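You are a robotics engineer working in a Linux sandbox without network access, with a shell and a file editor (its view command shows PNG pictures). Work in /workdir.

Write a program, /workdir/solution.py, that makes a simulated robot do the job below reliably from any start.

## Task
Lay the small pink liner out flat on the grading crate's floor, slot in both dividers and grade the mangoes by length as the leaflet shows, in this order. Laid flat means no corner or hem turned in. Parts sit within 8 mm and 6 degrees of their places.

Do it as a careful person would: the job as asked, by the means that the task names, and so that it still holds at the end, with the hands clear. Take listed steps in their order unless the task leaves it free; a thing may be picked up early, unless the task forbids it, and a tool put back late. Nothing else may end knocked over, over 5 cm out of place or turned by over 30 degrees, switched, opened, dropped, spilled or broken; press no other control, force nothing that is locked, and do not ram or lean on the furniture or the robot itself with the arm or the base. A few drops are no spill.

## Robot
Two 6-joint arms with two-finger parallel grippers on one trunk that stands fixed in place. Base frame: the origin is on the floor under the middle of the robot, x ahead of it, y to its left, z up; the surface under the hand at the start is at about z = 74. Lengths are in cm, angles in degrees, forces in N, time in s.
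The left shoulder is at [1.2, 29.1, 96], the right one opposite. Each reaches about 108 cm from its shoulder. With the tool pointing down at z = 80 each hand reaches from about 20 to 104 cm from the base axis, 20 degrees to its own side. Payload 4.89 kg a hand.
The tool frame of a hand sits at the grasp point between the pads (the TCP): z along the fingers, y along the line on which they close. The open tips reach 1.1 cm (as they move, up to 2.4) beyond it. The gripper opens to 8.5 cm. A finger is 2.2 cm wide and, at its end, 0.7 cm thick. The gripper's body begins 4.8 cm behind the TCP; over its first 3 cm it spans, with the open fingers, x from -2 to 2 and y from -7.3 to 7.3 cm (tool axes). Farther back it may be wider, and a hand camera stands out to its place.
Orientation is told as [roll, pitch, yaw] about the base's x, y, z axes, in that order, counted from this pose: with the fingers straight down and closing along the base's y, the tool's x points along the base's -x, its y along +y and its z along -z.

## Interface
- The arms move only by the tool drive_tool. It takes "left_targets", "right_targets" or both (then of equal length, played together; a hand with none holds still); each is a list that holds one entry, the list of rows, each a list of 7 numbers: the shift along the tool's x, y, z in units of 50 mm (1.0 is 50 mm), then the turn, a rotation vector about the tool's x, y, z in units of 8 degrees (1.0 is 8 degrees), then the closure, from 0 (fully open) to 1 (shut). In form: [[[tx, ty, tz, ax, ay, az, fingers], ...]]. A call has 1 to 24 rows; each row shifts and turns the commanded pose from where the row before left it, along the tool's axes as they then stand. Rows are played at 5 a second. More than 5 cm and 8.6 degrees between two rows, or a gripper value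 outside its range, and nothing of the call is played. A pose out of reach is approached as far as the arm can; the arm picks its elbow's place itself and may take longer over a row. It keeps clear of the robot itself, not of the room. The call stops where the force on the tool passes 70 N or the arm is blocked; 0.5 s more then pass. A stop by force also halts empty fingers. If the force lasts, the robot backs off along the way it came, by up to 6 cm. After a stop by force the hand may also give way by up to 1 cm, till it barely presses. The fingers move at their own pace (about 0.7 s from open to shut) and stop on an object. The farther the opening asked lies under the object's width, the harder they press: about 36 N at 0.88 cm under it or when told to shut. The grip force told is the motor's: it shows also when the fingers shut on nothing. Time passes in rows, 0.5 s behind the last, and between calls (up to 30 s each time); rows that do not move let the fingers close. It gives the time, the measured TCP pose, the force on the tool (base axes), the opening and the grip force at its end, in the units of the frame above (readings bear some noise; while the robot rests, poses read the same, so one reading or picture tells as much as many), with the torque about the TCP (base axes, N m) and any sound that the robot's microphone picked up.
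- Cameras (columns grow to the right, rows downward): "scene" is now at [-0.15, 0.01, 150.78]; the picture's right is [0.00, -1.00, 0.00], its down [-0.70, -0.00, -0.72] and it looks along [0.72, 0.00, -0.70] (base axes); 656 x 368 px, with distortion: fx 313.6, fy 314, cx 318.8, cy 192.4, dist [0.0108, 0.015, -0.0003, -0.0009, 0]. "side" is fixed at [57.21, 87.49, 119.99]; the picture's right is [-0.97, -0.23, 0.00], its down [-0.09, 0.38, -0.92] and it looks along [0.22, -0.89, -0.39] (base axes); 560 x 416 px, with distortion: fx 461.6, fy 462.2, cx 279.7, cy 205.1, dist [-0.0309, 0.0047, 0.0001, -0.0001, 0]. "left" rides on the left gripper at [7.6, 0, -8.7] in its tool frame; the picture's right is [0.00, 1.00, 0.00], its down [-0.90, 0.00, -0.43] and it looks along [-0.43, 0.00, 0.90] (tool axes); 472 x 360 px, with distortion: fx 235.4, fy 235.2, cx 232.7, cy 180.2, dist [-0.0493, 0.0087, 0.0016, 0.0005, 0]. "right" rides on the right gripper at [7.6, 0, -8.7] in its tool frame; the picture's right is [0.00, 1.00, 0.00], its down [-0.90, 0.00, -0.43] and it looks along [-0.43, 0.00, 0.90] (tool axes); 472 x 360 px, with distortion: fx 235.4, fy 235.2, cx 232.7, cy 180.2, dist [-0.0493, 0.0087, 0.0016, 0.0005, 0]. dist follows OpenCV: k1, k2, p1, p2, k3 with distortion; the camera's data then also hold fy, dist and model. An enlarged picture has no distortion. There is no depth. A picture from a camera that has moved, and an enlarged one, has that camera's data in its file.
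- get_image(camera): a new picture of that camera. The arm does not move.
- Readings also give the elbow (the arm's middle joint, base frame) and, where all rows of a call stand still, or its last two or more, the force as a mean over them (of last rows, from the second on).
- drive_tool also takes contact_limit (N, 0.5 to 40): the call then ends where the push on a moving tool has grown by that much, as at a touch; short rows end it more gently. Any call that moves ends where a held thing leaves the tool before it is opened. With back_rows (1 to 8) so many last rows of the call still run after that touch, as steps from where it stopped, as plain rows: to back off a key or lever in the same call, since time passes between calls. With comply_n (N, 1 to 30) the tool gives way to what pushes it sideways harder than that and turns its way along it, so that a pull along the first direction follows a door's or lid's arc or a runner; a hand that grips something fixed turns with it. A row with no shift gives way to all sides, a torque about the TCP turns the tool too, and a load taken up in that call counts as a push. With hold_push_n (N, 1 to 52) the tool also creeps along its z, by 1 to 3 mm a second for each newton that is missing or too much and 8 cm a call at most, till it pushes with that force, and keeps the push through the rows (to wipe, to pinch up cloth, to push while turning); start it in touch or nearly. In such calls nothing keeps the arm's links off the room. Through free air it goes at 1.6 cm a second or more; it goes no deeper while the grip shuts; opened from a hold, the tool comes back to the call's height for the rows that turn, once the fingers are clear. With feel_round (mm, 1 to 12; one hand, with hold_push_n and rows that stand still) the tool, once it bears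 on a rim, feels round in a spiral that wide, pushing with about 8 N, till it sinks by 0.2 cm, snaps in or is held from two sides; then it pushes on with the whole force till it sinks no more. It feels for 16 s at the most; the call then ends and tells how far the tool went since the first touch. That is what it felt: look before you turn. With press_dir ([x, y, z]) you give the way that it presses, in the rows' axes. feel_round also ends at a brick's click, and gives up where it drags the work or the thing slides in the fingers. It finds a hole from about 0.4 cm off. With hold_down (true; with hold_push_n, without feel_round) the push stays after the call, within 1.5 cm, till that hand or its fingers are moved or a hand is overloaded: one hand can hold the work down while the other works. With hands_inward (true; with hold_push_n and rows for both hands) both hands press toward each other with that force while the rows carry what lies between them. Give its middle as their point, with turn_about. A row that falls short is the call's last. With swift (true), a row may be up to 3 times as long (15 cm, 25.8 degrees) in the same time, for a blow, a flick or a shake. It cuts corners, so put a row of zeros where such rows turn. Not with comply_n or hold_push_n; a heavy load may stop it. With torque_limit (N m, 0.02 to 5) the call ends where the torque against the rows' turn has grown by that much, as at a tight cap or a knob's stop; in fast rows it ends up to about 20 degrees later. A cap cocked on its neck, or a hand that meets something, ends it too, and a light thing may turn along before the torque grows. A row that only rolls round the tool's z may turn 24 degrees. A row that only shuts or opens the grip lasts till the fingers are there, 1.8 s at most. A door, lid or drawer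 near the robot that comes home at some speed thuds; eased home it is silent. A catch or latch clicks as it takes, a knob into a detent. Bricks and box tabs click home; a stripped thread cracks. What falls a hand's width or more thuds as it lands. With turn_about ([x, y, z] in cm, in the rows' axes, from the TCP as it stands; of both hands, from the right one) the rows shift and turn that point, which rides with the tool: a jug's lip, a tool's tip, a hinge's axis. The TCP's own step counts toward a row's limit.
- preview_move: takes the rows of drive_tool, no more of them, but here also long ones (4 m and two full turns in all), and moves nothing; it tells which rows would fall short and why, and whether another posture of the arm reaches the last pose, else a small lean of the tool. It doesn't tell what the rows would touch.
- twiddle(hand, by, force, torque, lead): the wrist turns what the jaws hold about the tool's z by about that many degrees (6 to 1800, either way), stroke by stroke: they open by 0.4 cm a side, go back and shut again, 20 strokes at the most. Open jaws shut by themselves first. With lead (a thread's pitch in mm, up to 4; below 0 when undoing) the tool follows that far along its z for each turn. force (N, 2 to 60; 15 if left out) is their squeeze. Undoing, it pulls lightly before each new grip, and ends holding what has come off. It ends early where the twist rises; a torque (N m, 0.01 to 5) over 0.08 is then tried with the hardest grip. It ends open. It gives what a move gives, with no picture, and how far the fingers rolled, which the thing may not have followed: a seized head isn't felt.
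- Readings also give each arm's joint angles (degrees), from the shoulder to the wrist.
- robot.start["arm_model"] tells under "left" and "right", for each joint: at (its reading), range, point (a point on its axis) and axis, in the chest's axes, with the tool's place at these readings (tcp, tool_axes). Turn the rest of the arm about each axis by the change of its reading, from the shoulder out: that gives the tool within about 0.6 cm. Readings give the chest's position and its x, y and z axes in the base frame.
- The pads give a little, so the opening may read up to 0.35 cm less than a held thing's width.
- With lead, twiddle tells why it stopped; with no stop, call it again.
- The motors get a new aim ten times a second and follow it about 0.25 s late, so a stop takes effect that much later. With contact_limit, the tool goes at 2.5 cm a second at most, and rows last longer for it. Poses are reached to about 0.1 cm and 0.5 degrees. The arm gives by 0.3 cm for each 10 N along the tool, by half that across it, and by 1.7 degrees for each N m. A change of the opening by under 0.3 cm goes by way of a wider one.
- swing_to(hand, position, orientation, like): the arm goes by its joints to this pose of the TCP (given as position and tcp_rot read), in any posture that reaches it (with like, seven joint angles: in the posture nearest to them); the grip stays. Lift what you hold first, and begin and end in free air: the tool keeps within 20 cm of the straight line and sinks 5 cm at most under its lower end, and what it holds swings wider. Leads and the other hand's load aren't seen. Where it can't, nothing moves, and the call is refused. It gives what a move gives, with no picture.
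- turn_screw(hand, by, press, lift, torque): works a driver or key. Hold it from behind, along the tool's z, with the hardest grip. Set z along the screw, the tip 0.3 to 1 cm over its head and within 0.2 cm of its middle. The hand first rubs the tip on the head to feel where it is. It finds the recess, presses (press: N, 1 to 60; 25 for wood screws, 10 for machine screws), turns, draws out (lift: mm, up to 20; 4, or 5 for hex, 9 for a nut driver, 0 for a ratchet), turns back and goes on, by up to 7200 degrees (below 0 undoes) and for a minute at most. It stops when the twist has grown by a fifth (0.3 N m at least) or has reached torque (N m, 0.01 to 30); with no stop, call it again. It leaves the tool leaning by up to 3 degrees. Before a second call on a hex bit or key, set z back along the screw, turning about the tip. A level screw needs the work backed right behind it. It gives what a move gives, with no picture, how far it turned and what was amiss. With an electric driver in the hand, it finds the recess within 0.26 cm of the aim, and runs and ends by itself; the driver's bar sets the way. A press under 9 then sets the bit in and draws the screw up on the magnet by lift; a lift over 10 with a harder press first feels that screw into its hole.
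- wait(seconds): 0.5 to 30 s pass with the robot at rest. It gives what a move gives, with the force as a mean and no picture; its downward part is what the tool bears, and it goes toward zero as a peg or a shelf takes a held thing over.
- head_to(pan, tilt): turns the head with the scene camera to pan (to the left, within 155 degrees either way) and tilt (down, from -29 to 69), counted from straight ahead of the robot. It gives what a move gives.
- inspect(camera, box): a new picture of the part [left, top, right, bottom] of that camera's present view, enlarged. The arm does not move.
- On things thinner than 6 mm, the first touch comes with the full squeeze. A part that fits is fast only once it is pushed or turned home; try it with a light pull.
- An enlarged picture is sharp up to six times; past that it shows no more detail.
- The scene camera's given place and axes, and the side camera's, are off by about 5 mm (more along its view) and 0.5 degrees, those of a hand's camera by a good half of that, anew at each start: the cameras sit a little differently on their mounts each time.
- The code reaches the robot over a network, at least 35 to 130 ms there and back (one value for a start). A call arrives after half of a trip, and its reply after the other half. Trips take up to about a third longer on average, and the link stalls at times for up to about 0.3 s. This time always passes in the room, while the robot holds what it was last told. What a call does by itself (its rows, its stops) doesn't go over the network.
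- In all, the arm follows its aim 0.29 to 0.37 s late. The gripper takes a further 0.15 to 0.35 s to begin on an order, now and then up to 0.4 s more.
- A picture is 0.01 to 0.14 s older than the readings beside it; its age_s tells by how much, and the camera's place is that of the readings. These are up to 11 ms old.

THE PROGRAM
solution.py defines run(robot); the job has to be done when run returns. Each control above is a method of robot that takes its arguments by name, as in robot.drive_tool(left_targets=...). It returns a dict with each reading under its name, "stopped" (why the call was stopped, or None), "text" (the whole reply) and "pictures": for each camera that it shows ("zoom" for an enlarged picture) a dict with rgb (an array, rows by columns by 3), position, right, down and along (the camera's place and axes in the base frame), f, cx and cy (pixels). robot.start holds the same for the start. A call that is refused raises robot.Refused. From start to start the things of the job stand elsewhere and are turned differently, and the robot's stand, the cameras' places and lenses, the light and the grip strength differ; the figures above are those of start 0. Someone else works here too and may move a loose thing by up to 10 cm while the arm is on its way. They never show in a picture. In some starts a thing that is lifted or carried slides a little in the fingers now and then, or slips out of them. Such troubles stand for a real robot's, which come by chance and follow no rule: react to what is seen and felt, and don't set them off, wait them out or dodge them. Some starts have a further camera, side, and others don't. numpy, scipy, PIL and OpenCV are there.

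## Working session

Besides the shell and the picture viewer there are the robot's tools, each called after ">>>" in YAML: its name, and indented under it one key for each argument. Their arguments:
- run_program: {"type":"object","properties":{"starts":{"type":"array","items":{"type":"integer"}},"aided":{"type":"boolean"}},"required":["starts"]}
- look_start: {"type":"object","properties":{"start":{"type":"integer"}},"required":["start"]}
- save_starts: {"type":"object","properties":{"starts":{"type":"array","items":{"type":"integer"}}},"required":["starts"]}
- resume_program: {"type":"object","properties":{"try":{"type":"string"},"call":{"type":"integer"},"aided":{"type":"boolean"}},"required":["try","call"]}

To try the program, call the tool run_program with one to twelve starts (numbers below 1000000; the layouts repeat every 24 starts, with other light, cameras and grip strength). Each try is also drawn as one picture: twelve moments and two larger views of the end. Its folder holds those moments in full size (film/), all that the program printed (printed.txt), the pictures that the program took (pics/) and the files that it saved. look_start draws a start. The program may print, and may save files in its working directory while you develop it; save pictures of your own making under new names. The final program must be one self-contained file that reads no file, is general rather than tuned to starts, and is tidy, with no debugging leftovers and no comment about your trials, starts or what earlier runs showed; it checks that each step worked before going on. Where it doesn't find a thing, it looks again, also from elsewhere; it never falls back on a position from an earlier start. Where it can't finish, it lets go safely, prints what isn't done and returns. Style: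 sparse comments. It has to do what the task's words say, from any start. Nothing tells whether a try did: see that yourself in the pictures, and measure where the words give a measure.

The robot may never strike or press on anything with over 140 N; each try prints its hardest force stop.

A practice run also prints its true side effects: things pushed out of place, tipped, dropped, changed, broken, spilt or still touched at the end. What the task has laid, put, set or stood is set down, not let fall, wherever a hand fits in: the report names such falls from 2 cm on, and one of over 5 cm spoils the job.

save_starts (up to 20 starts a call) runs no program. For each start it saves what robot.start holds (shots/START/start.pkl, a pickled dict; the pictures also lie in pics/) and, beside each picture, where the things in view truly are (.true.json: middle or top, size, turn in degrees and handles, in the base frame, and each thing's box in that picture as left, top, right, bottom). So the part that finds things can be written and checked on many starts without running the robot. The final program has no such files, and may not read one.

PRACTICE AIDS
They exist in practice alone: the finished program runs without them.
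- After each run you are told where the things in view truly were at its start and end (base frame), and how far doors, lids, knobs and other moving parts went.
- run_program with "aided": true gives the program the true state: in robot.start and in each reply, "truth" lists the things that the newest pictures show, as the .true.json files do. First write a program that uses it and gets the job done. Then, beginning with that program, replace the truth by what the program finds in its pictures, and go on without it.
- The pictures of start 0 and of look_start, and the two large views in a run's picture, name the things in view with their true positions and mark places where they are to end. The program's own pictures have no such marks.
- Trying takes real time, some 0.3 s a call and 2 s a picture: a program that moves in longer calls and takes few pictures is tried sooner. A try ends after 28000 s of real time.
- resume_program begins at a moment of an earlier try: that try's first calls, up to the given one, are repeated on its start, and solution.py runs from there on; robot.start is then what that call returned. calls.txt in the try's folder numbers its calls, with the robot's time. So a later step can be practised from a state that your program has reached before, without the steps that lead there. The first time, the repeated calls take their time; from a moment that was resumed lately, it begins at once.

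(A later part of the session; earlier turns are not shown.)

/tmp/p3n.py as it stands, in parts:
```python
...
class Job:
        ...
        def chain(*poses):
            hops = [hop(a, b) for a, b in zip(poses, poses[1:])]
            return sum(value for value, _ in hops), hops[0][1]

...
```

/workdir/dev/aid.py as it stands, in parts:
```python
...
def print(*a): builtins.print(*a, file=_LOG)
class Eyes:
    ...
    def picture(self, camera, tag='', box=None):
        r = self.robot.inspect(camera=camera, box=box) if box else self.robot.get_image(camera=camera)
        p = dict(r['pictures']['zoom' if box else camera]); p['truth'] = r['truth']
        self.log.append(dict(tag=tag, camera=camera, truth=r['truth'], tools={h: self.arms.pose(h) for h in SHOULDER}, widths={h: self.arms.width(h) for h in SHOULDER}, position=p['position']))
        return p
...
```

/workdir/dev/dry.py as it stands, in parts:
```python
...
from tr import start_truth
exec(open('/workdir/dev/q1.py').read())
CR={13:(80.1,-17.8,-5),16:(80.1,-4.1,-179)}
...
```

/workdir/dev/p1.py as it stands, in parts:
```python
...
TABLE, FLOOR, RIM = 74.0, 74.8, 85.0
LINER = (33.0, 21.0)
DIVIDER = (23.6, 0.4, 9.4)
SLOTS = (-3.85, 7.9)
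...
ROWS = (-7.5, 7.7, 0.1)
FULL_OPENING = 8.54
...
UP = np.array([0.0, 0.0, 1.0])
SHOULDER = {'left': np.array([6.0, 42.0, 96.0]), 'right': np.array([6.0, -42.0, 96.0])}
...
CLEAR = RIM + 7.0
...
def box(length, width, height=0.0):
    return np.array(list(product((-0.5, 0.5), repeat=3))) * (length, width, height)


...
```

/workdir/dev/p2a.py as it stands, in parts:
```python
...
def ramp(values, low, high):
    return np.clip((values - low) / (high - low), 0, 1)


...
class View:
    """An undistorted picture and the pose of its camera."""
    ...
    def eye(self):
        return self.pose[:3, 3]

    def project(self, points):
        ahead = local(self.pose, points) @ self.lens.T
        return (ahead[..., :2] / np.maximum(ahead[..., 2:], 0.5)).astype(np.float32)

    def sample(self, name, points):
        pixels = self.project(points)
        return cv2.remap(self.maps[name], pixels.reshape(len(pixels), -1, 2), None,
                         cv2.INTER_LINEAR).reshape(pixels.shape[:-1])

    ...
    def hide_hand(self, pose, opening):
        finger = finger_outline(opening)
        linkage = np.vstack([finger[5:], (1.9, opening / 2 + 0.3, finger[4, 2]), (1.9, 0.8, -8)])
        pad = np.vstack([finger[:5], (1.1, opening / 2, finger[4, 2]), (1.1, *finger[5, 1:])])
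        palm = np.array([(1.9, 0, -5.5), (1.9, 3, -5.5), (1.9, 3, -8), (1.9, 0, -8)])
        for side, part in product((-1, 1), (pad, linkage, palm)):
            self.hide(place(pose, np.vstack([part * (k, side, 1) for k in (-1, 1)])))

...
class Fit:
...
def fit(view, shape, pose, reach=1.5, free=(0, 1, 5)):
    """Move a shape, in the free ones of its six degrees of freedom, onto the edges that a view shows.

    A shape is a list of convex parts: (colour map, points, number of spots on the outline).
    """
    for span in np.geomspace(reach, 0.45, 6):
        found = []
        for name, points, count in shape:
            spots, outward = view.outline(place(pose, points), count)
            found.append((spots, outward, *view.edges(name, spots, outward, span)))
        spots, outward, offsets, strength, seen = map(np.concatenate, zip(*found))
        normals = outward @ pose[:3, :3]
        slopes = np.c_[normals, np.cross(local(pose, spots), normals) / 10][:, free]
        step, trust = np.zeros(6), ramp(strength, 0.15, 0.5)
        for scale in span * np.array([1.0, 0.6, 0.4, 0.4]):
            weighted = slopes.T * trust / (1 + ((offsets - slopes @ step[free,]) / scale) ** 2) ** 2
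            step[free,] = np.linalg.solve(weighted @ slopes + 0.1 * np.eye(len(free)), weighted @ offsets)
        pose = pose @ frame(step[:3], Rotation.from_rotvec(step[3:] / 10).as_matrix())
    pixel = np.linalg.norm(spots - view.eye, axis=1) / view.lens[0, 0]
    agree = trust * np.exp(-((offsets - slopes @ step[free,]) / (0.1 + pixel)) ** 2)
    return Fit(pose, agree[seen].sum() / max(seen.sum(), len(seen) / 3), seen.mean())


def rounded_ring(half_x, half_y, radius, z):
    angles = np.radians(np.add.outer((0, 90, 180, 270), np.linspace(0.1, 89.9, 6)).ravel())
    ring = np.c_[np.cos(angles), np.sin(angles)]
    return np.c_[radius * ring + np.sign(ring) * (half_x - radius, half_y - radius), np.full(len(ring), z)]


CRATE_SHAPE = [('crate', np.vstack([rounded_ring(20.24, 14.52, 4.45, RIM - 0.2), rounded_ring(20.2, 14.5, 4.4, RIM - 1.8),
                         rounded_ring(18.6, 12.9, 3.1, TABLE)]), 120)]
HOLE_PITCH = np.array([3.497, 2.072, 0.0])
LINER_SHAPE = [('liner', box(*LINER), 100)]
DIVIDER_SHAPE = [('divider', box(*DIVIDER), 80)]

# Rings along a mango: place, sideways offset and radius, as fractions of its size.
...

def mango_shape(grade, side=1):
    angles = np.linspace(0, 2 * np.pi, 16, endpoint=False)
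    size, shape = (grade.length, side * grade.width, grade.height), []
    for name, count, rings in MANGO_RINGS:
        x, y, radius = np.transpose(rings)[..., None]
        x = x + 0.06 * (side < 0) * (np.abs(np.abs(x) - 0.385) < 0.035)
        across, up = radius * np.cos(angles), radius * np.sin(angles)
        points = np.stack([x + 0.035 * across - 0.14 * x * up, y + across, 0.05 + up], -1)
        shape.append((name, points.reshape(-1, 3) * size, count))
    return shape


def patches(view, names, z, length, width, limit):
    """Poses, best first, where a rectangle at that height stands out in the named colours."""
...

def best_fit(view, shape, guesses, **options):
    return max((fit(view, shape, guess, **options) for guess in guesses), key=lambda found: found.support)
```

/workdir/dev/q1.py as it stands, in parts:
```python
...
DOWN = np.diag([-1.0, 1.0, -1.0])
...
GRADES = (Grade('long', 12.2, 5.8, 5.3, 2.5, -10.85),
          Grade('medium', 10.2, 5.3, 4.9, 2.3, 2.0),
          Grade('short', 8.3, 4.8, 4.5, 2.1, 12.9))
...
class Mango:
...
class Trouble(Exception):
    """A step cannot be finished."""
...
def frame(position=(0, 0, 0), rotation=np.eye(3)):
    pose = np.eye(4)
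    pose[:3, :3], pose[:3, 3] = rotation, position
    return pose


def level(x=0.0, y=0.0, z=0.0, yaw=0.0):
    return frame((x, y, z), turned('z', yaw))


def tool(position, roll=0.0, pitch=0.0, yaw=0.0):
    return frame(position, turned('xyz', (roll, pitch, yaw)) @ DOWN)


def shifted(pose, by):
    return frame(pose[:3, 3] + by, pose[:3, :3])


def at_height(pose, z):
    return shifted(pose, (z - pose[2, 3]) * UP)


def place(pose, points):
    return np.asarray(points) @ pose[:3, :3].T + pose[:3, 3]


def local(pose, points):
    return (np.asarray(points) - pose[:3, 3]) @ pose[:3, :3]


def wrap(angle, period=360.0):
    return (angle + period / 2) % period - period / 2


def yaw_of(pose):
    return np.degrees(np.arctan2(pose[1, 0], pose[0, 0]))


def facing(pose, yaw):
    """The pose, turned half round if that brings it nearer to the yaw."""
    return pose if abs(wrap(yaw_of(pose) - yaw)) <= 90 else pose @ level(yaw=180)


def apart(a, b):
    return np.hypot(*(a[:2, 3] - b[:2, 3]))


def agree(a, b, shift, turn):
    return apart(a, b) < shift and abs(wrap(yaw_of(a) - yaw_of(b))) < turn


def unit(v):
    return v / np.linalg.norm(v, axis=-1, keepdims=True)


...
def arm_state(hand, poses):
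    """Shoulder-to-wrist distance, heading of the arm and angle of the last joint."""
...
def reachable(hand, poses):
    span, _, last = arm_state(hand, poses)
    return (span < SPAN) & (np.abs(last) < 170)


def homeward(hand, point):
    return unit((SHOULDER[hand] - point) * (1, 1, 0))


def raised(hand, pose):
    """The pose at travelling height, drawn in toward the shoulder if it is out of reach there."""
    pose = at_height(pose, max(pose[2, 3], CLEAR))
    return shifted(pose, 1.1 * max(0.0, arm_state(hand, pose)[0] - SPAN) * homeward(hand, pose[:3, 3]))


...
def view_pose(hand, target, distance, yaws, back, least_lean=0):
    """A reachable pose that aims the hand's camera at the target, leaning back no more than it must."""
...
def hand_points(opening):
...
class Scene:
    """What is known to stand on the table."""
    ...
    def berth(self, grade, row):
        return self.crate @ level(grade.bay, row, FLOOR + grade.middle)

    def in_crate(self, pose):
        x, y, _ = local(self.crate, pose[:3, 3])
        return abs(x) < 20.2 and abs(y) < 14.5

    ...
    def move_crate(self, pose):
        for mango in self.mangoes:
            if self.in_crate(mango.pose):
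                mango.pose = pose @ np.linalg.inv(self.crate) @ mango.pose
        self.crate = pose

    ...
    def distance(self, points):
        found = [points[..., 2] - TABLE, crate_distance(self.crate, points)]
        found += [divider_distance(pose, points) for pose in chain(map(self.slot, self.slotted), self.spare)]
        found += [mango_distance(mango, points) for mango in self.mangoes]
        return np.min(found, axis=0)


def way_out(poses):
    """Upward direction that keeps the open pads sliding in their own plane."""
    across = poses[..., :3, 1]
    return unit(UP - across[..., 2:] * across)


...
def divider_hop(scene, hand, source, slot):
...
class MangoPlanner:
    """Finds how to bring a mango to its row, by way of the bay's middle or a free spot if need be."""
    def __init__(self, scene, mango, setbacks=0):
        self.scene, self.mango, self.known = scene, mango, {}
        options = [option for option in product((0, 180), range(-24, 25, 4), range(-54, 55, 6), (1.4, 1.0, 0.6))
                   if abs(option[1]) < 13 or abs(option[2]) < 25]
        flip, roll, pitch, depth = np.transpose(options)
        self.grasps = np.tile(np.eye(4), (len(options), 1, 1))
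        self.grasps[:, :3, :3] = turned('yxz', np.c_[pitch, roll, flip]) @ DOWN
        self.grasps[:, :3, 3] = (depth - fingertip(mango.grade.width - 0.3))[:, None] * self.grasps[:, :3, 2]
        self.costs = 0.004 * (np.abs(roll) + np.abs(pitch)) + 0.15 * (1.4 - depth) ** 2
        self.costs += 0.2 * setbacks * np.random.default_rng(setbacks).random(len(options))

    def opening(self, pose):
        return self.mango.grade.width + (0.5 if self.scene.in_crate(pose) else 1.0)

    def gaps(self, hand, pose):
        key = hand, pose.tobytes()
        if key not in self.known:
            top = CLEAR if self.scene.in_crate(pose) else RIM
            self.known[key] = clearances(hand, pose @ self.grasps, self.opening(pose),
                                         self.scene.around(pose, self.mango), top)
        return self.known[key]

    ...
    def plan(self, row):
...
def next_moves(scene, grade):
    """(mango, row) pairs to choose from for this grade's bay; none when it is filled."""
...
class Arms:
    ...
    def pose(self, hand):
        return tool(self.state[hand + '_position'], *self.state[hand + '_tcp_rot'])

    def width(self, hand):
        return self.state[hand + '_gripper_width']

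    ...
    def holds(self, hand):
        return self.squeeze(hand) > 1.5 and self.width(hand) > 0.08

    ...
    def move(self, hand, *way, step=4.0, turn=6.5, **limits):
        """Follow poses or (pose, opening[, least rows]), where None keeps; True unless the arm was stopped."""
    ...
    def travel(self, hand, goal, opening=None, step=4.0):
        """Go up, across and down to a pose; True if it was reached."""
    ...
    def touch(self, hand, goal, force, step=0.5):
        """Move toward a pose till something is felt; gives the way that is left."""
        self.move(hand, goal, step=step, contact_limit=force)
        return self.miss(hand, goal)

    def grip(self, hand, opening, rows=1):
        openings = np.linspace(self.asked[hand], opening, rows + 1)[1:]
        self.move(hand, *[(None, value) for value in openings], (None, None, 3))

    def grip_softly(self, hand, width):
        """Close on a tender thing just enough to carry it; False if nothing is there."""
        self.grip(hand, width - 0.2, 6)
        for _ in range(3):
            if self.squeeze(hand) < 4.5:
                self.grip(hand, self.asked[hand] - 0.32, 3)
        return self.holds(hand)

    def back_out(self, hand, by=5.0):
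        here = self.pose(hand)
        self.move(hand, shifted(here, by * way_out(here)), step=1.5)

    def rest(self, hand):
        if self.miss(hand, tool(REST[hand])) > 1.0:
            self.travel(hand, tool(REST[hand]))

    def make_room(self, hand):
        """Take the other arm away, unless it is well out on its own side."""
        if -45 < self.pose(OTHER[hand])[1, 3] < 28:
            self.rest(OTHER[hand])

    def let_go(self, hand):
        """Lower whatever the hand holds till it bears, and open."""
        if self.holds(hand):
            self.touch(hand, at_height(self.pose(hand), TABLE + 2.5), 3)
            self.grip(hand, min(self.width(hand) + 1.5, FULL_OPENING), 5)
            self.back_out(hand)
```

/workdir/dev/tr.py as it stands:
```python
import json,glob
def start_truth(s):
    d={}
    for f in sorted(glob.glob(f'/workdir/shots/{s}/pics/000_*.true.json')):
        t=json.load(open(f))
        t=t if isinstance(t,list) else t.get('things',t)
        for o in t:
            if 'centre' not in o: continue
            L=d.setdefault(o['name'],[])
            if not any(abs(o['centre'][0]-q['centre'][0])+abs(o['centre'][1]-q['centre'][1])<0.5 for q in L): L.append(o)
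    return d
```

```bash
cd /workdir; python3 - <<'E'
s=open('dev/q1.py').read()
s=s.replace("if abs(option[1]) < 13 or abs(option[2]) < 25]","if abs(option[1]) + abs(option[2]) < 64]")
open('dev/q1.py','w').write(s)
exec(s)
sc=Scene(level(84,-8,0,-90)); m=Mango(GRADES[2],level(108.6,-28.1,76.1,-21)); sc.mangoes=[m]
P=MangoPlanner(sc,m); G=m.pose@P.grasps; print(len(G))
sp=arm_state('right',G)[0]; g=P.gaps('right',m.pose)
for i in np.argsort(-g)[:6]:
    pts=place(G[i],hand_points(5.8)); k=sc.distance(pts).argmin()
    print(Rotation.from_matrix(P.grasps[i,:3,:3]@DOWN).as_euler('yxz',degrees=True).round(),P.grasps[i,:3,3].round(2),g[i].round(2),sp[i].round(1),arm_state('right',at_height(G[i],85))[0].round(1),hand_points(5.8)[k],pts[k].round(1))
E
(python3 dev/dry.py 1 2 3 6 > /tmp/a.txt 2>&1 &  python3 dev/dry.py 11 13 14 16 > /tmp/b.txt 2>&1; wait); cat /tmp/a.txt /tmp/b.txt
```

```text
1290
[ 24. -24. 180.] [-0.65 -0.59  1.33] -0.09 80.3 80.3 [-1.1         3.65        1.95676707] [106.7 -30.6  73.9]
[ 30. -20. 180.] [-0.8  -0.47  1.3 ] -0.23 79.5 79.4 [ -5.9  -1.4 -10. ] [ 98.  -25.2  83.2]
[ 30. -24. 180.] [-0.8  -0.56  1.27] -0.27 79.0 78.8 [ -5.9  -1.4 -12. ] [ 96.7 -26.   84.7]
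[ 30. -16. 180.] [-0.8  -0.38  1.33] -0.3 80.0 80.0 [ -5.9   1.4 -12. ] [ 96.1 -27.4  84.2]
[ 30. -16. 180.] [-0.6  -0.29  1.  ] -0.36 80.3 80.2 [ -5.9  -1.4 -12. ] [ 97.3 -24.8  84.6]
[ 24. -24. 180.] [-0.49 -0.45  1.  ] -0.43 80.5 80.5 [-1.1         3.65        1.95676707] [106.9 -30.5  73.6]
1 D-1.5 D-0.3 | -0.5/0.7 -0.6/0.4 -0.5/0.4 | -0.5/0.6 T-0.8/1.0 -0.5/0.6 T-1.5/0.1 -0.3/0.8 | -0.4/0.7 -0.5/0.5 -0.7/0.3 20s
2 D-0.6 D-0.3 | -0.6/0.4 -1.2/1.0 L-0.9/0.2 T-1.0/0.4 -0.6/0.4 | -0.5/0.6 T-0.8/1.0 -0.5/0.6 T-0.6/0.5 -0.3/0.8 | -0.4/0.7 -0.5/0.5 T-0.7/0.5 -0.3/0.8 20s
3 D-0.5 D-0.3 | -0.5/0.7 -0.8/0.6 -0.5/0.5 T-0.7/0.5 -0.3/0.5 | -0.5/0.6 T-0.8/0.6 -0.5/0.6 T-0.9/0.4 -0.3/0.8 | -0.4/0.7 -0.5/0.5 -0.4/0.7 20s
6 D-1.5 D-0.3 | -0.5/0.5 -0.5/0.5 T-0.8/0.6 -0.4/0.6 | -0.5/0.6 T-0.8/0.6 -0.4/0.6 T-0.6/0.9 -0.3/0.8 | -0.4/0.7 -0.5/0.5 T-2.8/-0.1 -0.3/0.8 18s
11 D-1.5 D-0.3 | -0.5/0.5 -0.5/0.5 T-1.0/0.4 -0.4/0.6 | -0.5/0.6 -0.6/0.4 T-0.6/0.9 -0.3/0.8 | -0.4/0.7 -0.5/0.5 T-0.7/0.7 -0.3/0.8 16s
13 D-inf (-0.6 -0.3) D-0.4 | -0.4/0.7 -0.5/0.5 -0.3/0.5 | -0.4/0.6 -0.7/1.1 -0.4/0.6 -0.3/0.6 | -0.7/0.3 -0.8/0.2 -0.8/0.2 8s
14 D-0.6 D-0.3 | -0.6/0.4 -1.2/1.2 L-0.9/0.2 T-1.9/0.1 -0.6/0.4 | -0.5/0.6 -0.7/0.2 T-0.7/0.6 -0.3/0.8 | -0.4/0.7 -0.5/0.5 T-0.7/0.5 -0.3/0.8 18s
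16 D-0.5 D-0.3 | -0.5/0.5 -0.7/0.3 -0.4/0.5 | -0.4/0.6 -0.5/0.6 -0.3/0.7 | -0.4/0.7 -0.4/0.5 T-0.7/0.6 -0.3/0.8 12s
```

```bash
cd /workdir; python3 - <<'E'
a=open('dev/p2a.py').read()
a=a[:a.index("def best_fit")]
a=a.replace("""CRATE_SHAPE = [('crate', np.vstack([rounded_ring(20.24, 14.52, 4.45, RIM - 0.2), rounded_ring(20.2, 14.5, 4.4, RIM - 1.8),
                         rounded_ring(18.6, 12.9, 3.1, TABLE)]), 120)]
HOLE_PITCH = np.array([3.497, 2.072, 0.0])
""","""HOLE_PITCH = np.array([3.497, 2.072, 0.0])
CRATE_RINGS = ((20.24, 14.52, 4.45, RIM - 0.2), (20.2, 14.5, 4.4, RIM - 1.8), (18.6, 12.9, 3.1, TABLE))
CRATE_SHAPE = [('crate', np.vstack([rounded_ring(*ring) for ring in CRATE_RINGS]), 120)]
""")
a=a.replace("""    agree = trust * np.exp(-((offsets - slopes @ step[free,]) / (0.1 + pixel)) ** 2)
    return Fit(pose, agree[seen].sum() / max(seen.sum(), len(seen) / 3), seen.mean())
""","""    votes = trust * np.exp(-((offsets - slopes @ step[free,]) / (0.1 + pixel)) ** 2)
    return Fit(pose, votes[seen].sum() / max(seen.sum(), len(seen) / 3), seen.mean())


def best_fit(view, shape, guesses, **options):
    return max((fit(view, shape, guess, **options) for guess in guesses), key=lambda found: found.support)
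""")
a=a.replace("def mango_shape(grade, side=1):\n",'def mango_shape(grade, side):\n    """The net, tip and stem end of a mango that lies on this side (1 or -1)."""\n')
b='''# ---------------------------------------------------------------- recognising

def floor_holes(view, crate):
    """The holes in the crate's floor that a view shows, and the pixels at their middles."""
    cells = np.array(list(product(range(-5, 6), range(-5, 6), [0])))
    inner = np.abs(cells).max(1) < 5
    grid = cells * HOLE_PITCH + (FLOOR + 0.1) * UP
    cross = grid[:, None] + np.array([(0, 0, 0), (0, 0.5, 0), (0, -0.5, 0), (0.5, 0, 0), (-0.5, 0, 0)]) * HOLE_PITCH

    def match(pose):
        points = place(pose, cross)
        contrast = view.sample('hole', points) @ (1, -0.25, -0.25, -0.25, -0.25)
        return ((np.clip(contrast, 0, 0.3) - 0.1) * view.sample('seen', points).min(1)) @ (2 * inner - 1)

    shifts = np.linspace(-1.4, 1.4, 9)
    crate = max((crate @ level(x, y, 0, yaw) for x, y, yaw in product(shifts, shifts, range(-2, 3))), key=match)
    patch = np.array(list(product(np.linspace(-1.5, 1.5, 25), np.linspace(-0.9, 0.9, 19), [0])))
    middles = holes = grid[inner]
    for _ in range(3):
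        points = place(crate, middles[:, None] + patch)
        values = view.sample('hole', points)
        low, high = np.percentile(values, (25, 92), axis=1, keepdims=True)
        weights = ramp((values - low) / (high - low + 1e-3), 0.3, 0.7) + 1e-6
        middles = middles + weights @ patch / weights.sum(1, keepdims=True)
    good = (view.sample('seen', points).min(1) > 0.99) & ((high - low)[:, 0] > 0.12)
    good &= np.linalg.norm(middles - holes, axis=1) < 0.7
    return holes[good], view.project(place(crate, middles[good]))


def calibrate(views, crate):
    """Crate pose and each hand camera's error of mounting, from (hand, view) pairs over the empty crate."""
    found = [floor_holes(view, crate) for _, view in views]
    if sum(len(holes) < 15 for holes, _ in found) > 1:
        return None

    def unpack(values):
        mounts = {hand: frame(v[:3], Rotation.from_rotvec(v[3:], degrees=True).as_matrix())
                  for hand, v in zip(SHOULDER, values[3:].reshape(2, 6))}
        return crate @ level(values[0], values[1], 0, values[2]), mounts

    def errors(values):
        pose, mounts = unpack(values)
        parts = [values[3:] / 0.35]
        for (hand, view), (holes, pixels) in zip(views, found):
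            ahead = local(view.given @ mounts[hand], place(pose, holes)) @ view.lens.T
            parts.append(0.25 * np.arcsinh((ahead[:, :2] / ahead[:, 2:] - pixels).ravel() / 0.3))
        return np.concatenate(parts)

    result = least_squares(errors, np.zeros(15))
    return unpack(result.x) if np.percentile(np.abs(result.fun), 90) < 0.55 else None


def rib_contrast(view, crate):
    """How much the walls vary where the slots' ribs stand if the crate points this way."""
    points = place(crate, [[(slot + x, y, 82.3) for x in np.linspace(-1, 1, 11)]
                           for slot, y in product(SLOTS, (-11.6, 11.6))])
    seen = view.sample('seen', points).min(1) > 0.99
    return view.sample('hole', points).std(1) @ seen / max(seen.sum(), 1)


def see_crate(view, guess):
    guesses = [guess] + [at_height(pose, 0) for pose in patches(view, ('crate',), RIM - 2, 40, 29, 1)]
    found = best_fit(view, CRATE_SHAPE, guesses, reach=2.5)
    return facing(found.pose, yaw_of(guess)) if found.support > 0.4 and found.in_sight > 0.6 else None


def see_flat_liner(view, guess):
    """The liner's pose, if its whole outline lies open at the height of the guess."""
    guesses = [guess] + patches(view, ('liner',), guess[2, 3], *LINER, 1)
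    found = best_fit(view, LINER_SHAPE, guesses, reach=2.5)
    corners = box(LINER[0] - 2, LINER[1] - 2)[[0, 2, 6, 4]]
    hems = place(found.pose, np.linspace(corners, np.roll(corners, 1, 0), 30))
    bare = (view.sample('liner', hems) < 0.25) & (view.sample('seen', hems) > 0.99)
    if found.support > 0.45 and found.in_sight > 0.7 and bare.sum() < 3:
        return facing(found.pose, yaw_of(guess))
    return None


def see_table_edge(view, sheet):
    """A pose on the table's near edge, in front of the sheet and pointing into the table."""
    x, y = np.meshgrid(sheet[0, 3] + np.arange(-36, 0, 0.1), np.linspace(-18, 18, 73))
    points = np.stack([x, y + sheet[1, 3], np.full_like(x, TABLE)], -1)
    seen = cv2.erode(view.sample('seen', points), np.ones((1, 15))) > 0.99
    wood = view.sample('table', points) * (cv2.dilate(view.sample('liner', points), np.ones((3, 9))) < 0.6)
    rise = cv2.filter2D(wood, -1, np.r_[-np.ones(6), 0, np.ones(6)][None] / 6) * seen
    rise *= cv2.filter2D(view.sample('table', points), -1, np.r_[np.ones(10), np.zeros(11)][None] / 10) < 0.6
    clear = rise.max(1) > 0.4
    xs, ys = x[0, rise.argmax(1)][clear], y[clear, 0]
    near = np.abs(xs - np.median(xs)) < 1 if clear.any() else clear
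    if near.sum() < 12:
        return None
    slope, offset = np.polyfit(ys[near], xs[near], 1)
    return level(offset, sheet[1, 3], TABLE, -np.degrees(np.arctan(slope)))


def see_spare_dividers(view, scene):
    fits = [fit(view, DIVIDER_SHAPE, at_height(pose, IN_HOLDER), 1.2)
            for pose in patches(view, ('divider',), IN_HOLDER + 3.4, 22, 1.0, 6) if not scene.in_crate(pose)]
    found = []
    for one in sorted(fits, key=lambda one: -one.support):
        if one.support > 0.35 and all(abs(local(pose, one.pose[:3, 3])[1]) > 2 for pose in found):
            found.append(one.pose)
    return found


def slot_filled(view, slot):
    """Whether the liner is cut by a top edge along this slot."""
    liner = view.sample('liner', place(slot, [[(x, y, DIVIDER[2] / 2) for y in np.linspace(-3.5, 3.5, 71)]
                                              for x in np.linspace(-5, 5, 21)]))
    beside = np.minimum(liner[:, :30].max(1), liner[:, 41:].max(1))
    return np.mean(beside - liner[:, 30:41].min(1) > 0.35) > 0.6


def plain_to_see(view, mango, scene):
    """Whether a view looks steeply and with nothing in between at all of a mango."""
    grade = mango.grade
    rim = place(mango.pose, box(grade.length - 1.5, grade.width - 2)[::2])
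    rays = rim + np.linspace(0, 14, 29)[:, None, None] * unit(view.eye - rim)
    return (unit(view.eye - mango.pose[:3, 3])[2] > 0.83 and view.sample('seen', rim).min() > 0.99
            and Scene(scene.crate, scene.slotted).distance(rays).min() > -0.45)


def see_mangoes(view, scene):
    """The mangoes that a view shows plainly, each with the grade and the lie that suit its outline best."""
    found = []
    for patch in patches(view, ('net', 'skin'), FLOOR + 2, 10.5, 4.5, 14):
        if unit(view.eye - patch[:3, 3])[2] < 0.8:
            continue
        ground = FLOOR if scene.in_crate(patch) else TABLE
        fits = {(grade, side): best_fit(view, mango_shape(grade, side),
                                        [at_height(patch, ground + grade.middle) @ level(yaw=turn) for turn in (0, 180)],
                                        reach=2.0) for grade, side in product(GRADES, (1, -1))}
        (grade, side), best = max(fits.items(), key=lambda item: item[1].support)
        mango = Mango(grade, best.pose, side)
        expected = any(agree(known.pose, mango.pose, 1.5, 15) for known in scene.of(grade))
        if (best.support > (0.36 if expected else 0.46) and plain_to_see(view, mango, scene)
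                and all(apart(other.pose, mango.pose) > 3.5 for other in found)):
            found.append(mango)
    return found


class Eyes:
    """The cameras, and the arms as far as they carry them about."""

    def __init__(self, robot, arms):
        self.robot, self.arms, self.mounts = robot, arms, {}

    def view(self, camera):
        view = View(self.robot.get_image(camera=camera)['pictures'][camera], self.mounts.get(camera, np.eye(4)))
        if camera in SHOULDER:
            view.hide_hand(self.arms.pose(camera), self.arms.width(camera))
        return view

    def view_from(self, hand, pose):
        if pose is not None:
            self.arms.travel(hand, pose, FULL_OPENING)
        return self.view(hand)

    def look(self, hand, target, distance, yaws=(0,)):
        self.arms.make_room(hand)
        return self.view_from(hand, view_pose(hand, target, distance, yaws, homeward(hand, target)))

    def look_sideways(self, hand, target, distance, slant):
        """Look from the hand's own side at what the other hand holds."""
        back = unit(np.array([-slant, np.sign(SHOULDER[hand][1]), 0]))
        yaw = np.degrees(np.arctan2(-back[1], -back[0]))
        return self.view_from(hand, view_pose(hand, target, distance, (yaw, yaw + 180), back, 50))

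    def overviews(self):
        for hand in SHOULDER:
            self.arms.rest(hand)
        self.robot.head_to(pan=0, tilt=45)
        yield self.view('scene')
        for hand, y in (('right', -40), ('right', -5), ('left', 30)):
            yield self.look(hand, np.array([85, y, TABLE]), 48)

    def sightings(self, *template):
        """Rough poses of whatever is like the template, from one overview after another."""
        for view in self.overviews():
            yield from patches(view, *template)
'''
open('dev/q2.py','w').write(a+b)
E
cat > dev/q3.py <<'E'


# ---------------------------------------------------------------- the job

def crosswise(crate):
    """Hand yaws that lay the crate's length across the picture."""
    yaw = wrap(yaw_of(crate) + 90, 180)
    return (yaw,) if abs(yaw) < 60 else (yaw, yaw + 180)


class Job:
    def __init__(self, robot):
        self.arms = Arms(robot)
        self.eyes = Eyes(robot, self.arms)
        self.scene = Scene()

    # ---- the crate

    def locate_crate(self, hand, guesses=()):
        """A view from above the crate, and the crate's pose in it."""
        for guess in chain(guesses, self.eyes.sightings(('crate',), RIM - 2, 40, 29, 2)):
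            for distance in (43, 46):
                view = self.eyes.look(hand, place(at_height(guess, FLOOR), (0, 0, 0)), distance, crosswise(guess))
                found = see_crate(view, at_height(guess, 0))
                if found is not None and agree(found, guess, 3, 10):
                    return view, found
                guess = guess if found is None else found
        raise Trouble('the crate cannot be found')

    def orient_crate(self, views, crate):
        return max((crate, crate @ level(yaw=180)), key=lambda pose: sum(rib_contrast(view, pose) for view in views))

    def measure_crate(self):
        """Find the empty crate, and set the hand cameras right by the holes in its floor."""
        for distance in (30, 34, 37):
            view, crate = self.locate_crate('right')
            middle, views = place(crate, FLOOR * UP), [('right', view)]
            for hand, turn, farther in (('right', 65, 0), ('right', -65, 0), ('left', 0, 6), ('left', -65, 0)):
                yaws = [crosswise(crate)[0] + turn + half for half in (0, 180)]
                views.append((hand, self.eyes.look(hand, middle, distance + farther, sorted(yaws, key=lambda yaw: abs(wrap(yaw)))[:1])))
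            result = calibrate(views, crate)
            if result:
                crate, self.eyes.mounts = result
                self.scene.crate = self.orient_crate([view for _, view in views], crate)
                return
        raise Trouble("the crate's floor cannot be measured")

    def follow_crate(self, found):
        if not agree(found, self.scene.crate, 0.3, 0.7):
            self.scene.move_crate(facing(found, yaw_of(self.scene.crate)))

    def check_crate(self, hand='right'):
        view, found = self.locate_crate(hand, [self.scene.crate])
        self.follow_crate(found)
        return view

    # ---- the liner

    def find_liner(self, guesses=()):
        """A view of the liner lying flat on the table, and its pose there."""
        for guess in chain(guesses, self.eyes.sightings(('liner',), TABLE, *LINER, 1)):
            for nearer in (9, 12):
                view = self.eyes.look('left', guess[:3, 3] - (nearer, 0, 0), 29 + nearer)
                sheet = see_flat_liner(view, guess)
                if sheet is not None:
                    return view, facing(sheet, 0)
        raise Trouble('the liner is not found lying flat')

    def slide(self, hand, sheet, goal):
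        """Press on the middle of the sheet with both fingertips and slide it to the goal."""
        arms, yaw = self.arms, wrap(yaw_of(sheet), 90)
        on_sheet = tool(sheet[:3, 3], yaw=yaw)
        if not arms.travel(hand, shifted(on_sheet, 10 * UP), FULL_OPENING):
            return
        there = fit(self.eyes.view(hand), LINER_SHAPE, sheet, 2.5)
        if there.support < 0.2 or apart(there.pose, sheet) > 1.5:
            return
        if arms.touch(hand, on_sheet, 2) < 2:
            end = tool((*goal[:2, 3], arms.pose(hand)[2, 3]), yaw=yaw + wrap(yaw_of(goal) - yaw_of(sheet)))
            arms.move(hand, (None, None, 2), (end, None, 4), (None, None, 2), step=1.0, turn=3, hold_push_n=3)
        arms.back_out(hand, 4)

    def scoop(self, sheet):
        """Take the hem that overhangs the table between the pads and lift the sheet; True if it hangs there."""
        arms, hem = self.arms, sheet @ level(-LINER[0] / 2)

        def jaws(x, z, tilt=47):
            return hem @ tool((x, 0, z), -tilt, 0, 90)

        closing = [(jaws(4 - 2.3 * k, 1 + 1.6 * k), 7 * (1 - k)) for k in np.linspace(0.1, 1, 10)]
        if (arms.travel('left', jaws(2, 14, 20), 7.0) and arms.move('left', jaws(0.2, 6), jaws(0.2, 1))
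                and arms.move('left', jaws(4, 1), step=1.0) and arms.move('left', *closing, (None, 0, 3))
                and arms.holds('left') and arms.move('left', jaws(4, 12), jaws(10, 24, 40), jaws(16, 44, 35), step=2.0)):
            return arms.holds('left')
        arms.grip('left', 7.0, 3)
        arms.move('left', shifted(arms.pose('left'), (-5, 0, 3)), step=2.0)
        return False

    def pick_up_liner(self):
        edge, known = None, []
        for _ in range(7):
            view, sheet = self.find_liner(known)
            known = [sheet]
            edge = see_table_edge(view, sheet) if edge is None else edge
            if edge is None:
                known = [sheet @ level(-4)]
                continue
            overhanging = edge @ level(LINER[0] / 2 - 6.0, local(edge, sheet[:3, 3])[1])
            if not agree(sheet, overhanging, 1.0, 5):
                self.slide('left', sheet, overhanging)
                known = [overhanging @ level(3)]
            elif self.scoop(sheet):
                return
        raise Trouble('the liner cannot be picked up')

    def spread_liner(self):
        """Land the hanging sheet's free end at the crate's far end and lay it down backward."""
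        arms = self.arms
        lane = facing(at_height(self.scene.crate, FLOOR), -45)

        def over(x, z, tilt, y=0.0):
            return lane @ tool((x, y, z), -tilt, 0, 90)

        arms.make_room('left')
        if arms.move('left', over(-9, 43, 37, -1), (None, None, 3), step=2.0, turn=4):
            arms.move('left', over(-4, 35.5, 37, -1), over(0, 30.5, 37, -1), over(-8, 28, 40, -1),
                      over(-14, 24, 44, -0.5), over(-15.5, 19, 50), over(-11.8, 12.8, 55), step=1.2)
        arms.move('left', (over(-11.8, 12.8, 48), 2.5, 3), (over(-11.8, 12.8, 30), 6.0, 4),
                  (over(-12.2, 13, 0), FULL_OPENING), (None, None, 2), over(-12.2, 18, 0), step=1.0, turn=4)

    def centre_liner(self):
        for shift, turn in ((0.3, 1.0), (0.4, 1.5), (0.5, 2.0), (0.6, 3.0)):
            view = self.check_crate()
            goal = at_height(self.scene.crate, FLOOR)
            sheet = see_flat_liner(view, goal)
            if sheet is not None and agree(sheet, goal, shift, turn):
                return True
            if sheet is not None:
                self.slide('right', sheet, goal)
        return False

    def lay_liner(self):
        self.measure_crate()
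        self.pick_up_liner()
        self.check_crate()
        self.spread_liner()
        if not self.centre_liner():
            raise Trouble('the liner does not lie flat in the crate')

    # ---- the dividers

    def find_spare_dividers(self):
        scene = self.scene
        wanted = len(SLOTS) - len(scene.slotted)
        for guess in chain(scene.spare[:1], self.eyes.sightings(('divider',), IN_HOLDER, 22, 6, 3)):
            if scene.in_crate(guess):
                continue
            for aside in (4, -7, 7):
                found = see_spare_dividers(self.eyes.look('left', guess[:3, 3] + (0, aside, 0), 34), scene)
                if len(found) >= wanted:
                    scene.spare = sorted(found[:wanted], key=lambda pose: apart(pose, scene.crate))
                    return
        raise Trouble('a divider cannot be found standing')

    def see_grasp(self, hand, grasp):
        """How the divider really sits in the hand, as the other hand's camera shows it."""
        expected = self.arms.pose(hand) @ np.linalg.inv(grasp)
        guesses = [expected @ level(x, 0, z) for x, z in product((0, -3, 3), (0, -2))]
        for distance, slant in ((32, 0.6), (36, 1.0), (28, 0.8)):
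            view = self.eyes.look_sideways(OTHER[hand], expected[:3, 3], distance, slant)
            found = best_fit(view, DIVIDER_SHAPE, guesses, reach=2.0, free=(0, 2, 4))
            if found.support > 0.4:
                return np.linalg.inv(found.pose) @ self.arms.pose(hand)
        return grasp

    def take_divider(self, source, hop):
        arms, hand, taking = self.arms, hop.hand, source @ hop.grasp
        arms.make_room(hand)
        if not arms.travel(hand, shifted(taking, 5 * UP), DIVIDER_OPENING):
            return False
        if arms.touch(hand, taking, 5, step=1.0) < 0.6:
            arms.grip(hand, 0)
            if arms.holds(hand) and arms.move(hand, at_height(source, CLEAR) @ hop.grasp, step=1.5):
                return True
            arms.grip(hand, DIVIDER_OPENING)
        arms.back_out(hand)
        return False

    def insert_divider(self, hop, slot):
        """Lower the held divider into its slot and let go just above its seat: pressing would shift the liner."""
        arms, hand, grasp = self.arms, hop.hand, hop.grasp
        for tries_left in reversed(range(4)):
            goal = facing(self.scene.slot(slot), yaw_of(hop.goal))
            above = at_height(goal, CLEAR)
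            shown = facing(level(*above[:3, 3]), yaw_of(arms.pose(hand) @ np.linalg.inv(grasp)))
            arms.travel(hand, (above if abs(wrap(yaw_of(above), 180)) < 30 else shown) @ grasp, step=3)
            if not arms.holds(hand):
                break
            grasp = self.see_grasp(hand, grasp)
            arms.travel(hand, above @ grasp, step=3)
            if arms.touch(hand, shifted(goal, 0.25 * UP) @ grasp, 4) < 0.4 or not arms.holds(hand) or not tries_left:
                break
            arms.move(hand, at_height(arms.pose(hand), (above @ grasp)[2, 3] + 2), step=1.5)
            self.check_crate(OTHER[hand])
            arms.make_room(hand)
        arms.grip(hand, DIVIDER_OPENING)
        arms.back_out(hand, 8)

    def slot_dividers(self):
        scene = self.scene
        far, near = sorted(SLOTS, key=lambda x: -apart(scene.slot(x), level(*SHOULDER['left'])))
        for _ in range(7):
            view = self.check_crate()
            scene.slotted = [x for x in SLOTS if slot_filled(view, scene.slot(x))]
            if len(scene.slotted) == len(SLOTS):
                scene.spare = []
                return
            if near in scene.slotted:
                source, slot, scene.slotted = scene.slot(near), far, []
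                hop = divider_hop(scene, 'right', source, slot)
            else:
                self.find_spare_dividers()
                source, slot = scene.spare.pop(0), far
                hop = divider_hop(scene, 'left', source, slot)
                # Where the far slot is beyond the left arm, the right one takes the divider on from the near slot.
                if far in scene.slotted or hop.value < -1.7:
                    slot, hop = near, divider_hop(scene, 'left', source, near)
            if not np.isfinite(hop.value):
                raise Trouble('a divider or its slot is out of reach')
            if self.take_divider(source, hop):
                self.insert_divider(hop, slot)
        raise Trouble('a divider does not go into its slot')

    # ---- the mangoes

    def note_mangoes(self, view):
        scene = self.scene
        seen = see_mangoes(view, scene)
        scene.mangoes = seen + [mango for mango in scene.mangoes if not plain_to_see(view, mango, scene)
                                and all(apart(mango.pose, other.pose) > 3.5 for other in seen)]

    def look_into_bay(self, grade):
        scene, yaw = self.scene, yaw_of(self.scene.crate)
        view = self.eyes.look('right', scene.berth(grade, 0)[:3, 3], 28, (yaw, yaw + 180))
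        rim = fit(view, CRATE_SHAPE, scene.crate, 1.0)
        if rim.support < 0.25 or not agree(rim.pose, scene.crate, 0.5, 1.2):
            self.check_crate()
            yaw = yaw_of(scene.crate)
            view = self.eyes.look('right', scene.berth(grade, 0)[:3, 3], 28, (yaw, yaw + 180))
        self.note_mangoes(view)

    def look_at(self, pose, distance=28):
        if self.scene.in_crate(pose):
            self.look_into_bay(min(GRADES, key=lambda grade: apart(pose, self.scene.berth(grade, 0))))
        else:
            hand, target = 'right' if pose[1, 3] < 15 else 'left', at_height(pose, FLOOR + 2)[:3, 3]
            self.note_mangoes(self.eyes.look(hand, target, distance, (0, -30, 30)))

    def find_mangoes(self, likely=()):
        """Look at the likely places, then wherever something netted shows, till all mangoes are known."""
        scene = self.scene
        guesses = chain(likely, self.eyes.sightings(('net', 'skin'), FLOOR + 2, 10.5, 4.5, 12))
        while any(len(scene.of(grade)) < len(ROWS) for grade in GRADES):
            guess = next(guesses, None)
            if guess is None:
                raise Trouble('a mango cannot be found')
            if all(apart(guess, mango.pose) > 4 for mango in scene.mangoes):
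                self.look_at(guess, 32)

    def take_mango(self, mango, hop, opening):
        arms, hand, taking = self.arms, hop.hand, mango.pose @ hop.grasp
        arms.make_room(hand)
        if not arms.travel(hand, shifted(taking, 9 * way_out(taking)), opening):
            return False
        there = fit(self.eyes.view(hand), mango_shape(mango.grade, mango.side), mango.pose)
        if there.support < 0.2 or not agree(there.pose, mango.pose, 0.9, 12):
            return False
        if arms.touch(hand, taking, 4, step=1.0) < 0.5 and arms.grip_softly(hand, mango.grade.width):
            return True
        self.release(hand, opening)
        return False

    def release(self, hand, opening):
        self.arms.grip(hand, opening, 5)
        self.arms.back_out(hand)

    def set_down(self, hand, putting):
        """Carry the held mango to a tool pose; False if it is lost or meets something on the way down."""
        arms, here = self.arms, self.arms.pose(hand)
        if apart(here, putting) < 5 and abs(here[2, 3] - putting[2, 3]) < 1 and here[:3, 0] @ putting[:3, 0] > 0.95:
            there = arms.move(hand, shifted(here, UP), shifted(putting, UP), step=1.0)
        else:
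            there = (arms.move(hand, shifted(here, 3 * UP), step=1.5)
                     and arms.travel(hand, raised(hand, putting), step=3)
                     and arms.move(hand, at_height(putting, max(RIM, putting[2, 3] + 12)) if False else (None, None, 1)))
        return there and arms.holds(hand) and arms.touch(hand, shifted(putting, -0.1 * UP), 5) < 1.2

    def carry_mango(self, mango, hop, planner):
        """True if the mango was let go at the hop's goal; if that is blocked, it is put back."""
        arms, hand, source = self.arms, hop.hand, mango.pose
        if not self.take_mango(mango, hop, planner.opening(source)):
            return False
        for goal in (hop.goal, source):
            if arms.holds(hand) and self.set_down(hand, goal @ hop.grasp):
                self.release(hand, planner.opening(goal))
                mango.pose = goal
                return goal is hop.goal
        arms.let_go(hand)
        return False

    def fill_bay(self, grade):
        scene, setbacks = self.scene, 0
        for _ in range(16):
            moves = next_moves(scene, grade)
            if not moves:
                return
            mango, row = max(moves, key=lambda move: MangoPlanner(scene, move[0], setbacks).plan(move[1]).value)
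            likely = [mango.pose]
            if not scene.in_crate(mango.pose):
                self.look_at(mango.pose)
                mango = next((other for other in scene.of(grade) if apart(other.pose, mango.pose) < 2), None)
            if mango:
                planner = MangoPlanner(scene, mango, setbacks)
                hop = planner.plan(row)
                if not np.isfinite(hop.value):
                    raise Trouble(f'a {grade.name} mango cannot be gripped or brought to its place')
                setbacks = 0 if self.carry_mango(mango, hop, planner) else setbacks + 1
                likely.insert(0, self.arms.pose(hop.hand))
                self.look_at(mango.pose)
            self.find_mangoes(likely)
        raise Trouble(f'the {grade.name} mangoes do not come to lie in their places')

    def grade_mangoes(self):
        scene = self.scene
        self.find_mangoes()
        between = {tuple((a.pose[:2, 3] + b.pose[:2, 3]) / 2) for a, b in product(scene.mangoes, repeat=2)}
        scene.spots = [spot for spot in sorted(between) if reachable('right', tool((*spot, CLEAR)))]
        for grade in GRADES:
            self.fill_bay(grade)
        for grade in GRADES:
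            self.look_into_bay(grade)
            self.find_mangoes()
            self.fill_bay(grade)


def run(robot):
    job = Job(robot)
    steps = [('laying the liner', job.lay_liner), ('slotting in the dividers', job.slot_dividers),
             ('grading the mangoes', job.grade_mangoes)]
    try:
        while steps:
            steps[0][1]()
            steps.pop(0)
    except (Trouble, robot.Refused) as trouble:
        print(f'Not done: {", ".join(name for name, _ in steps)} ({trouble}).')
    for hand in SHOULDER:
        job.arms.let_go(hand)
    for hand in SHOULDER:
        job.arms.rest(hand)
E
python3 - <<'E'
s=open('/workdir/dev/q3.py').read()
s=s.replace("""            there = (arms.move(hand, shifted(here, 3 * UP), step=1.5)
                     and arms.travel(hand, raised(hand, putting), step=3)
                     and arms.move(hand, at_height(putting, max(RIM, putting[2, 3] + 12)) if False else (None, None, 1)))
""","""            there = arms.move(hand, shifted(here, 3 * UP), step=1.5) and arms.travel(hand, raised(hand, putting), step=3)
""")
open('/workdir/dev/q3.py','w').write(s)
E
```

```text
(no output)
```

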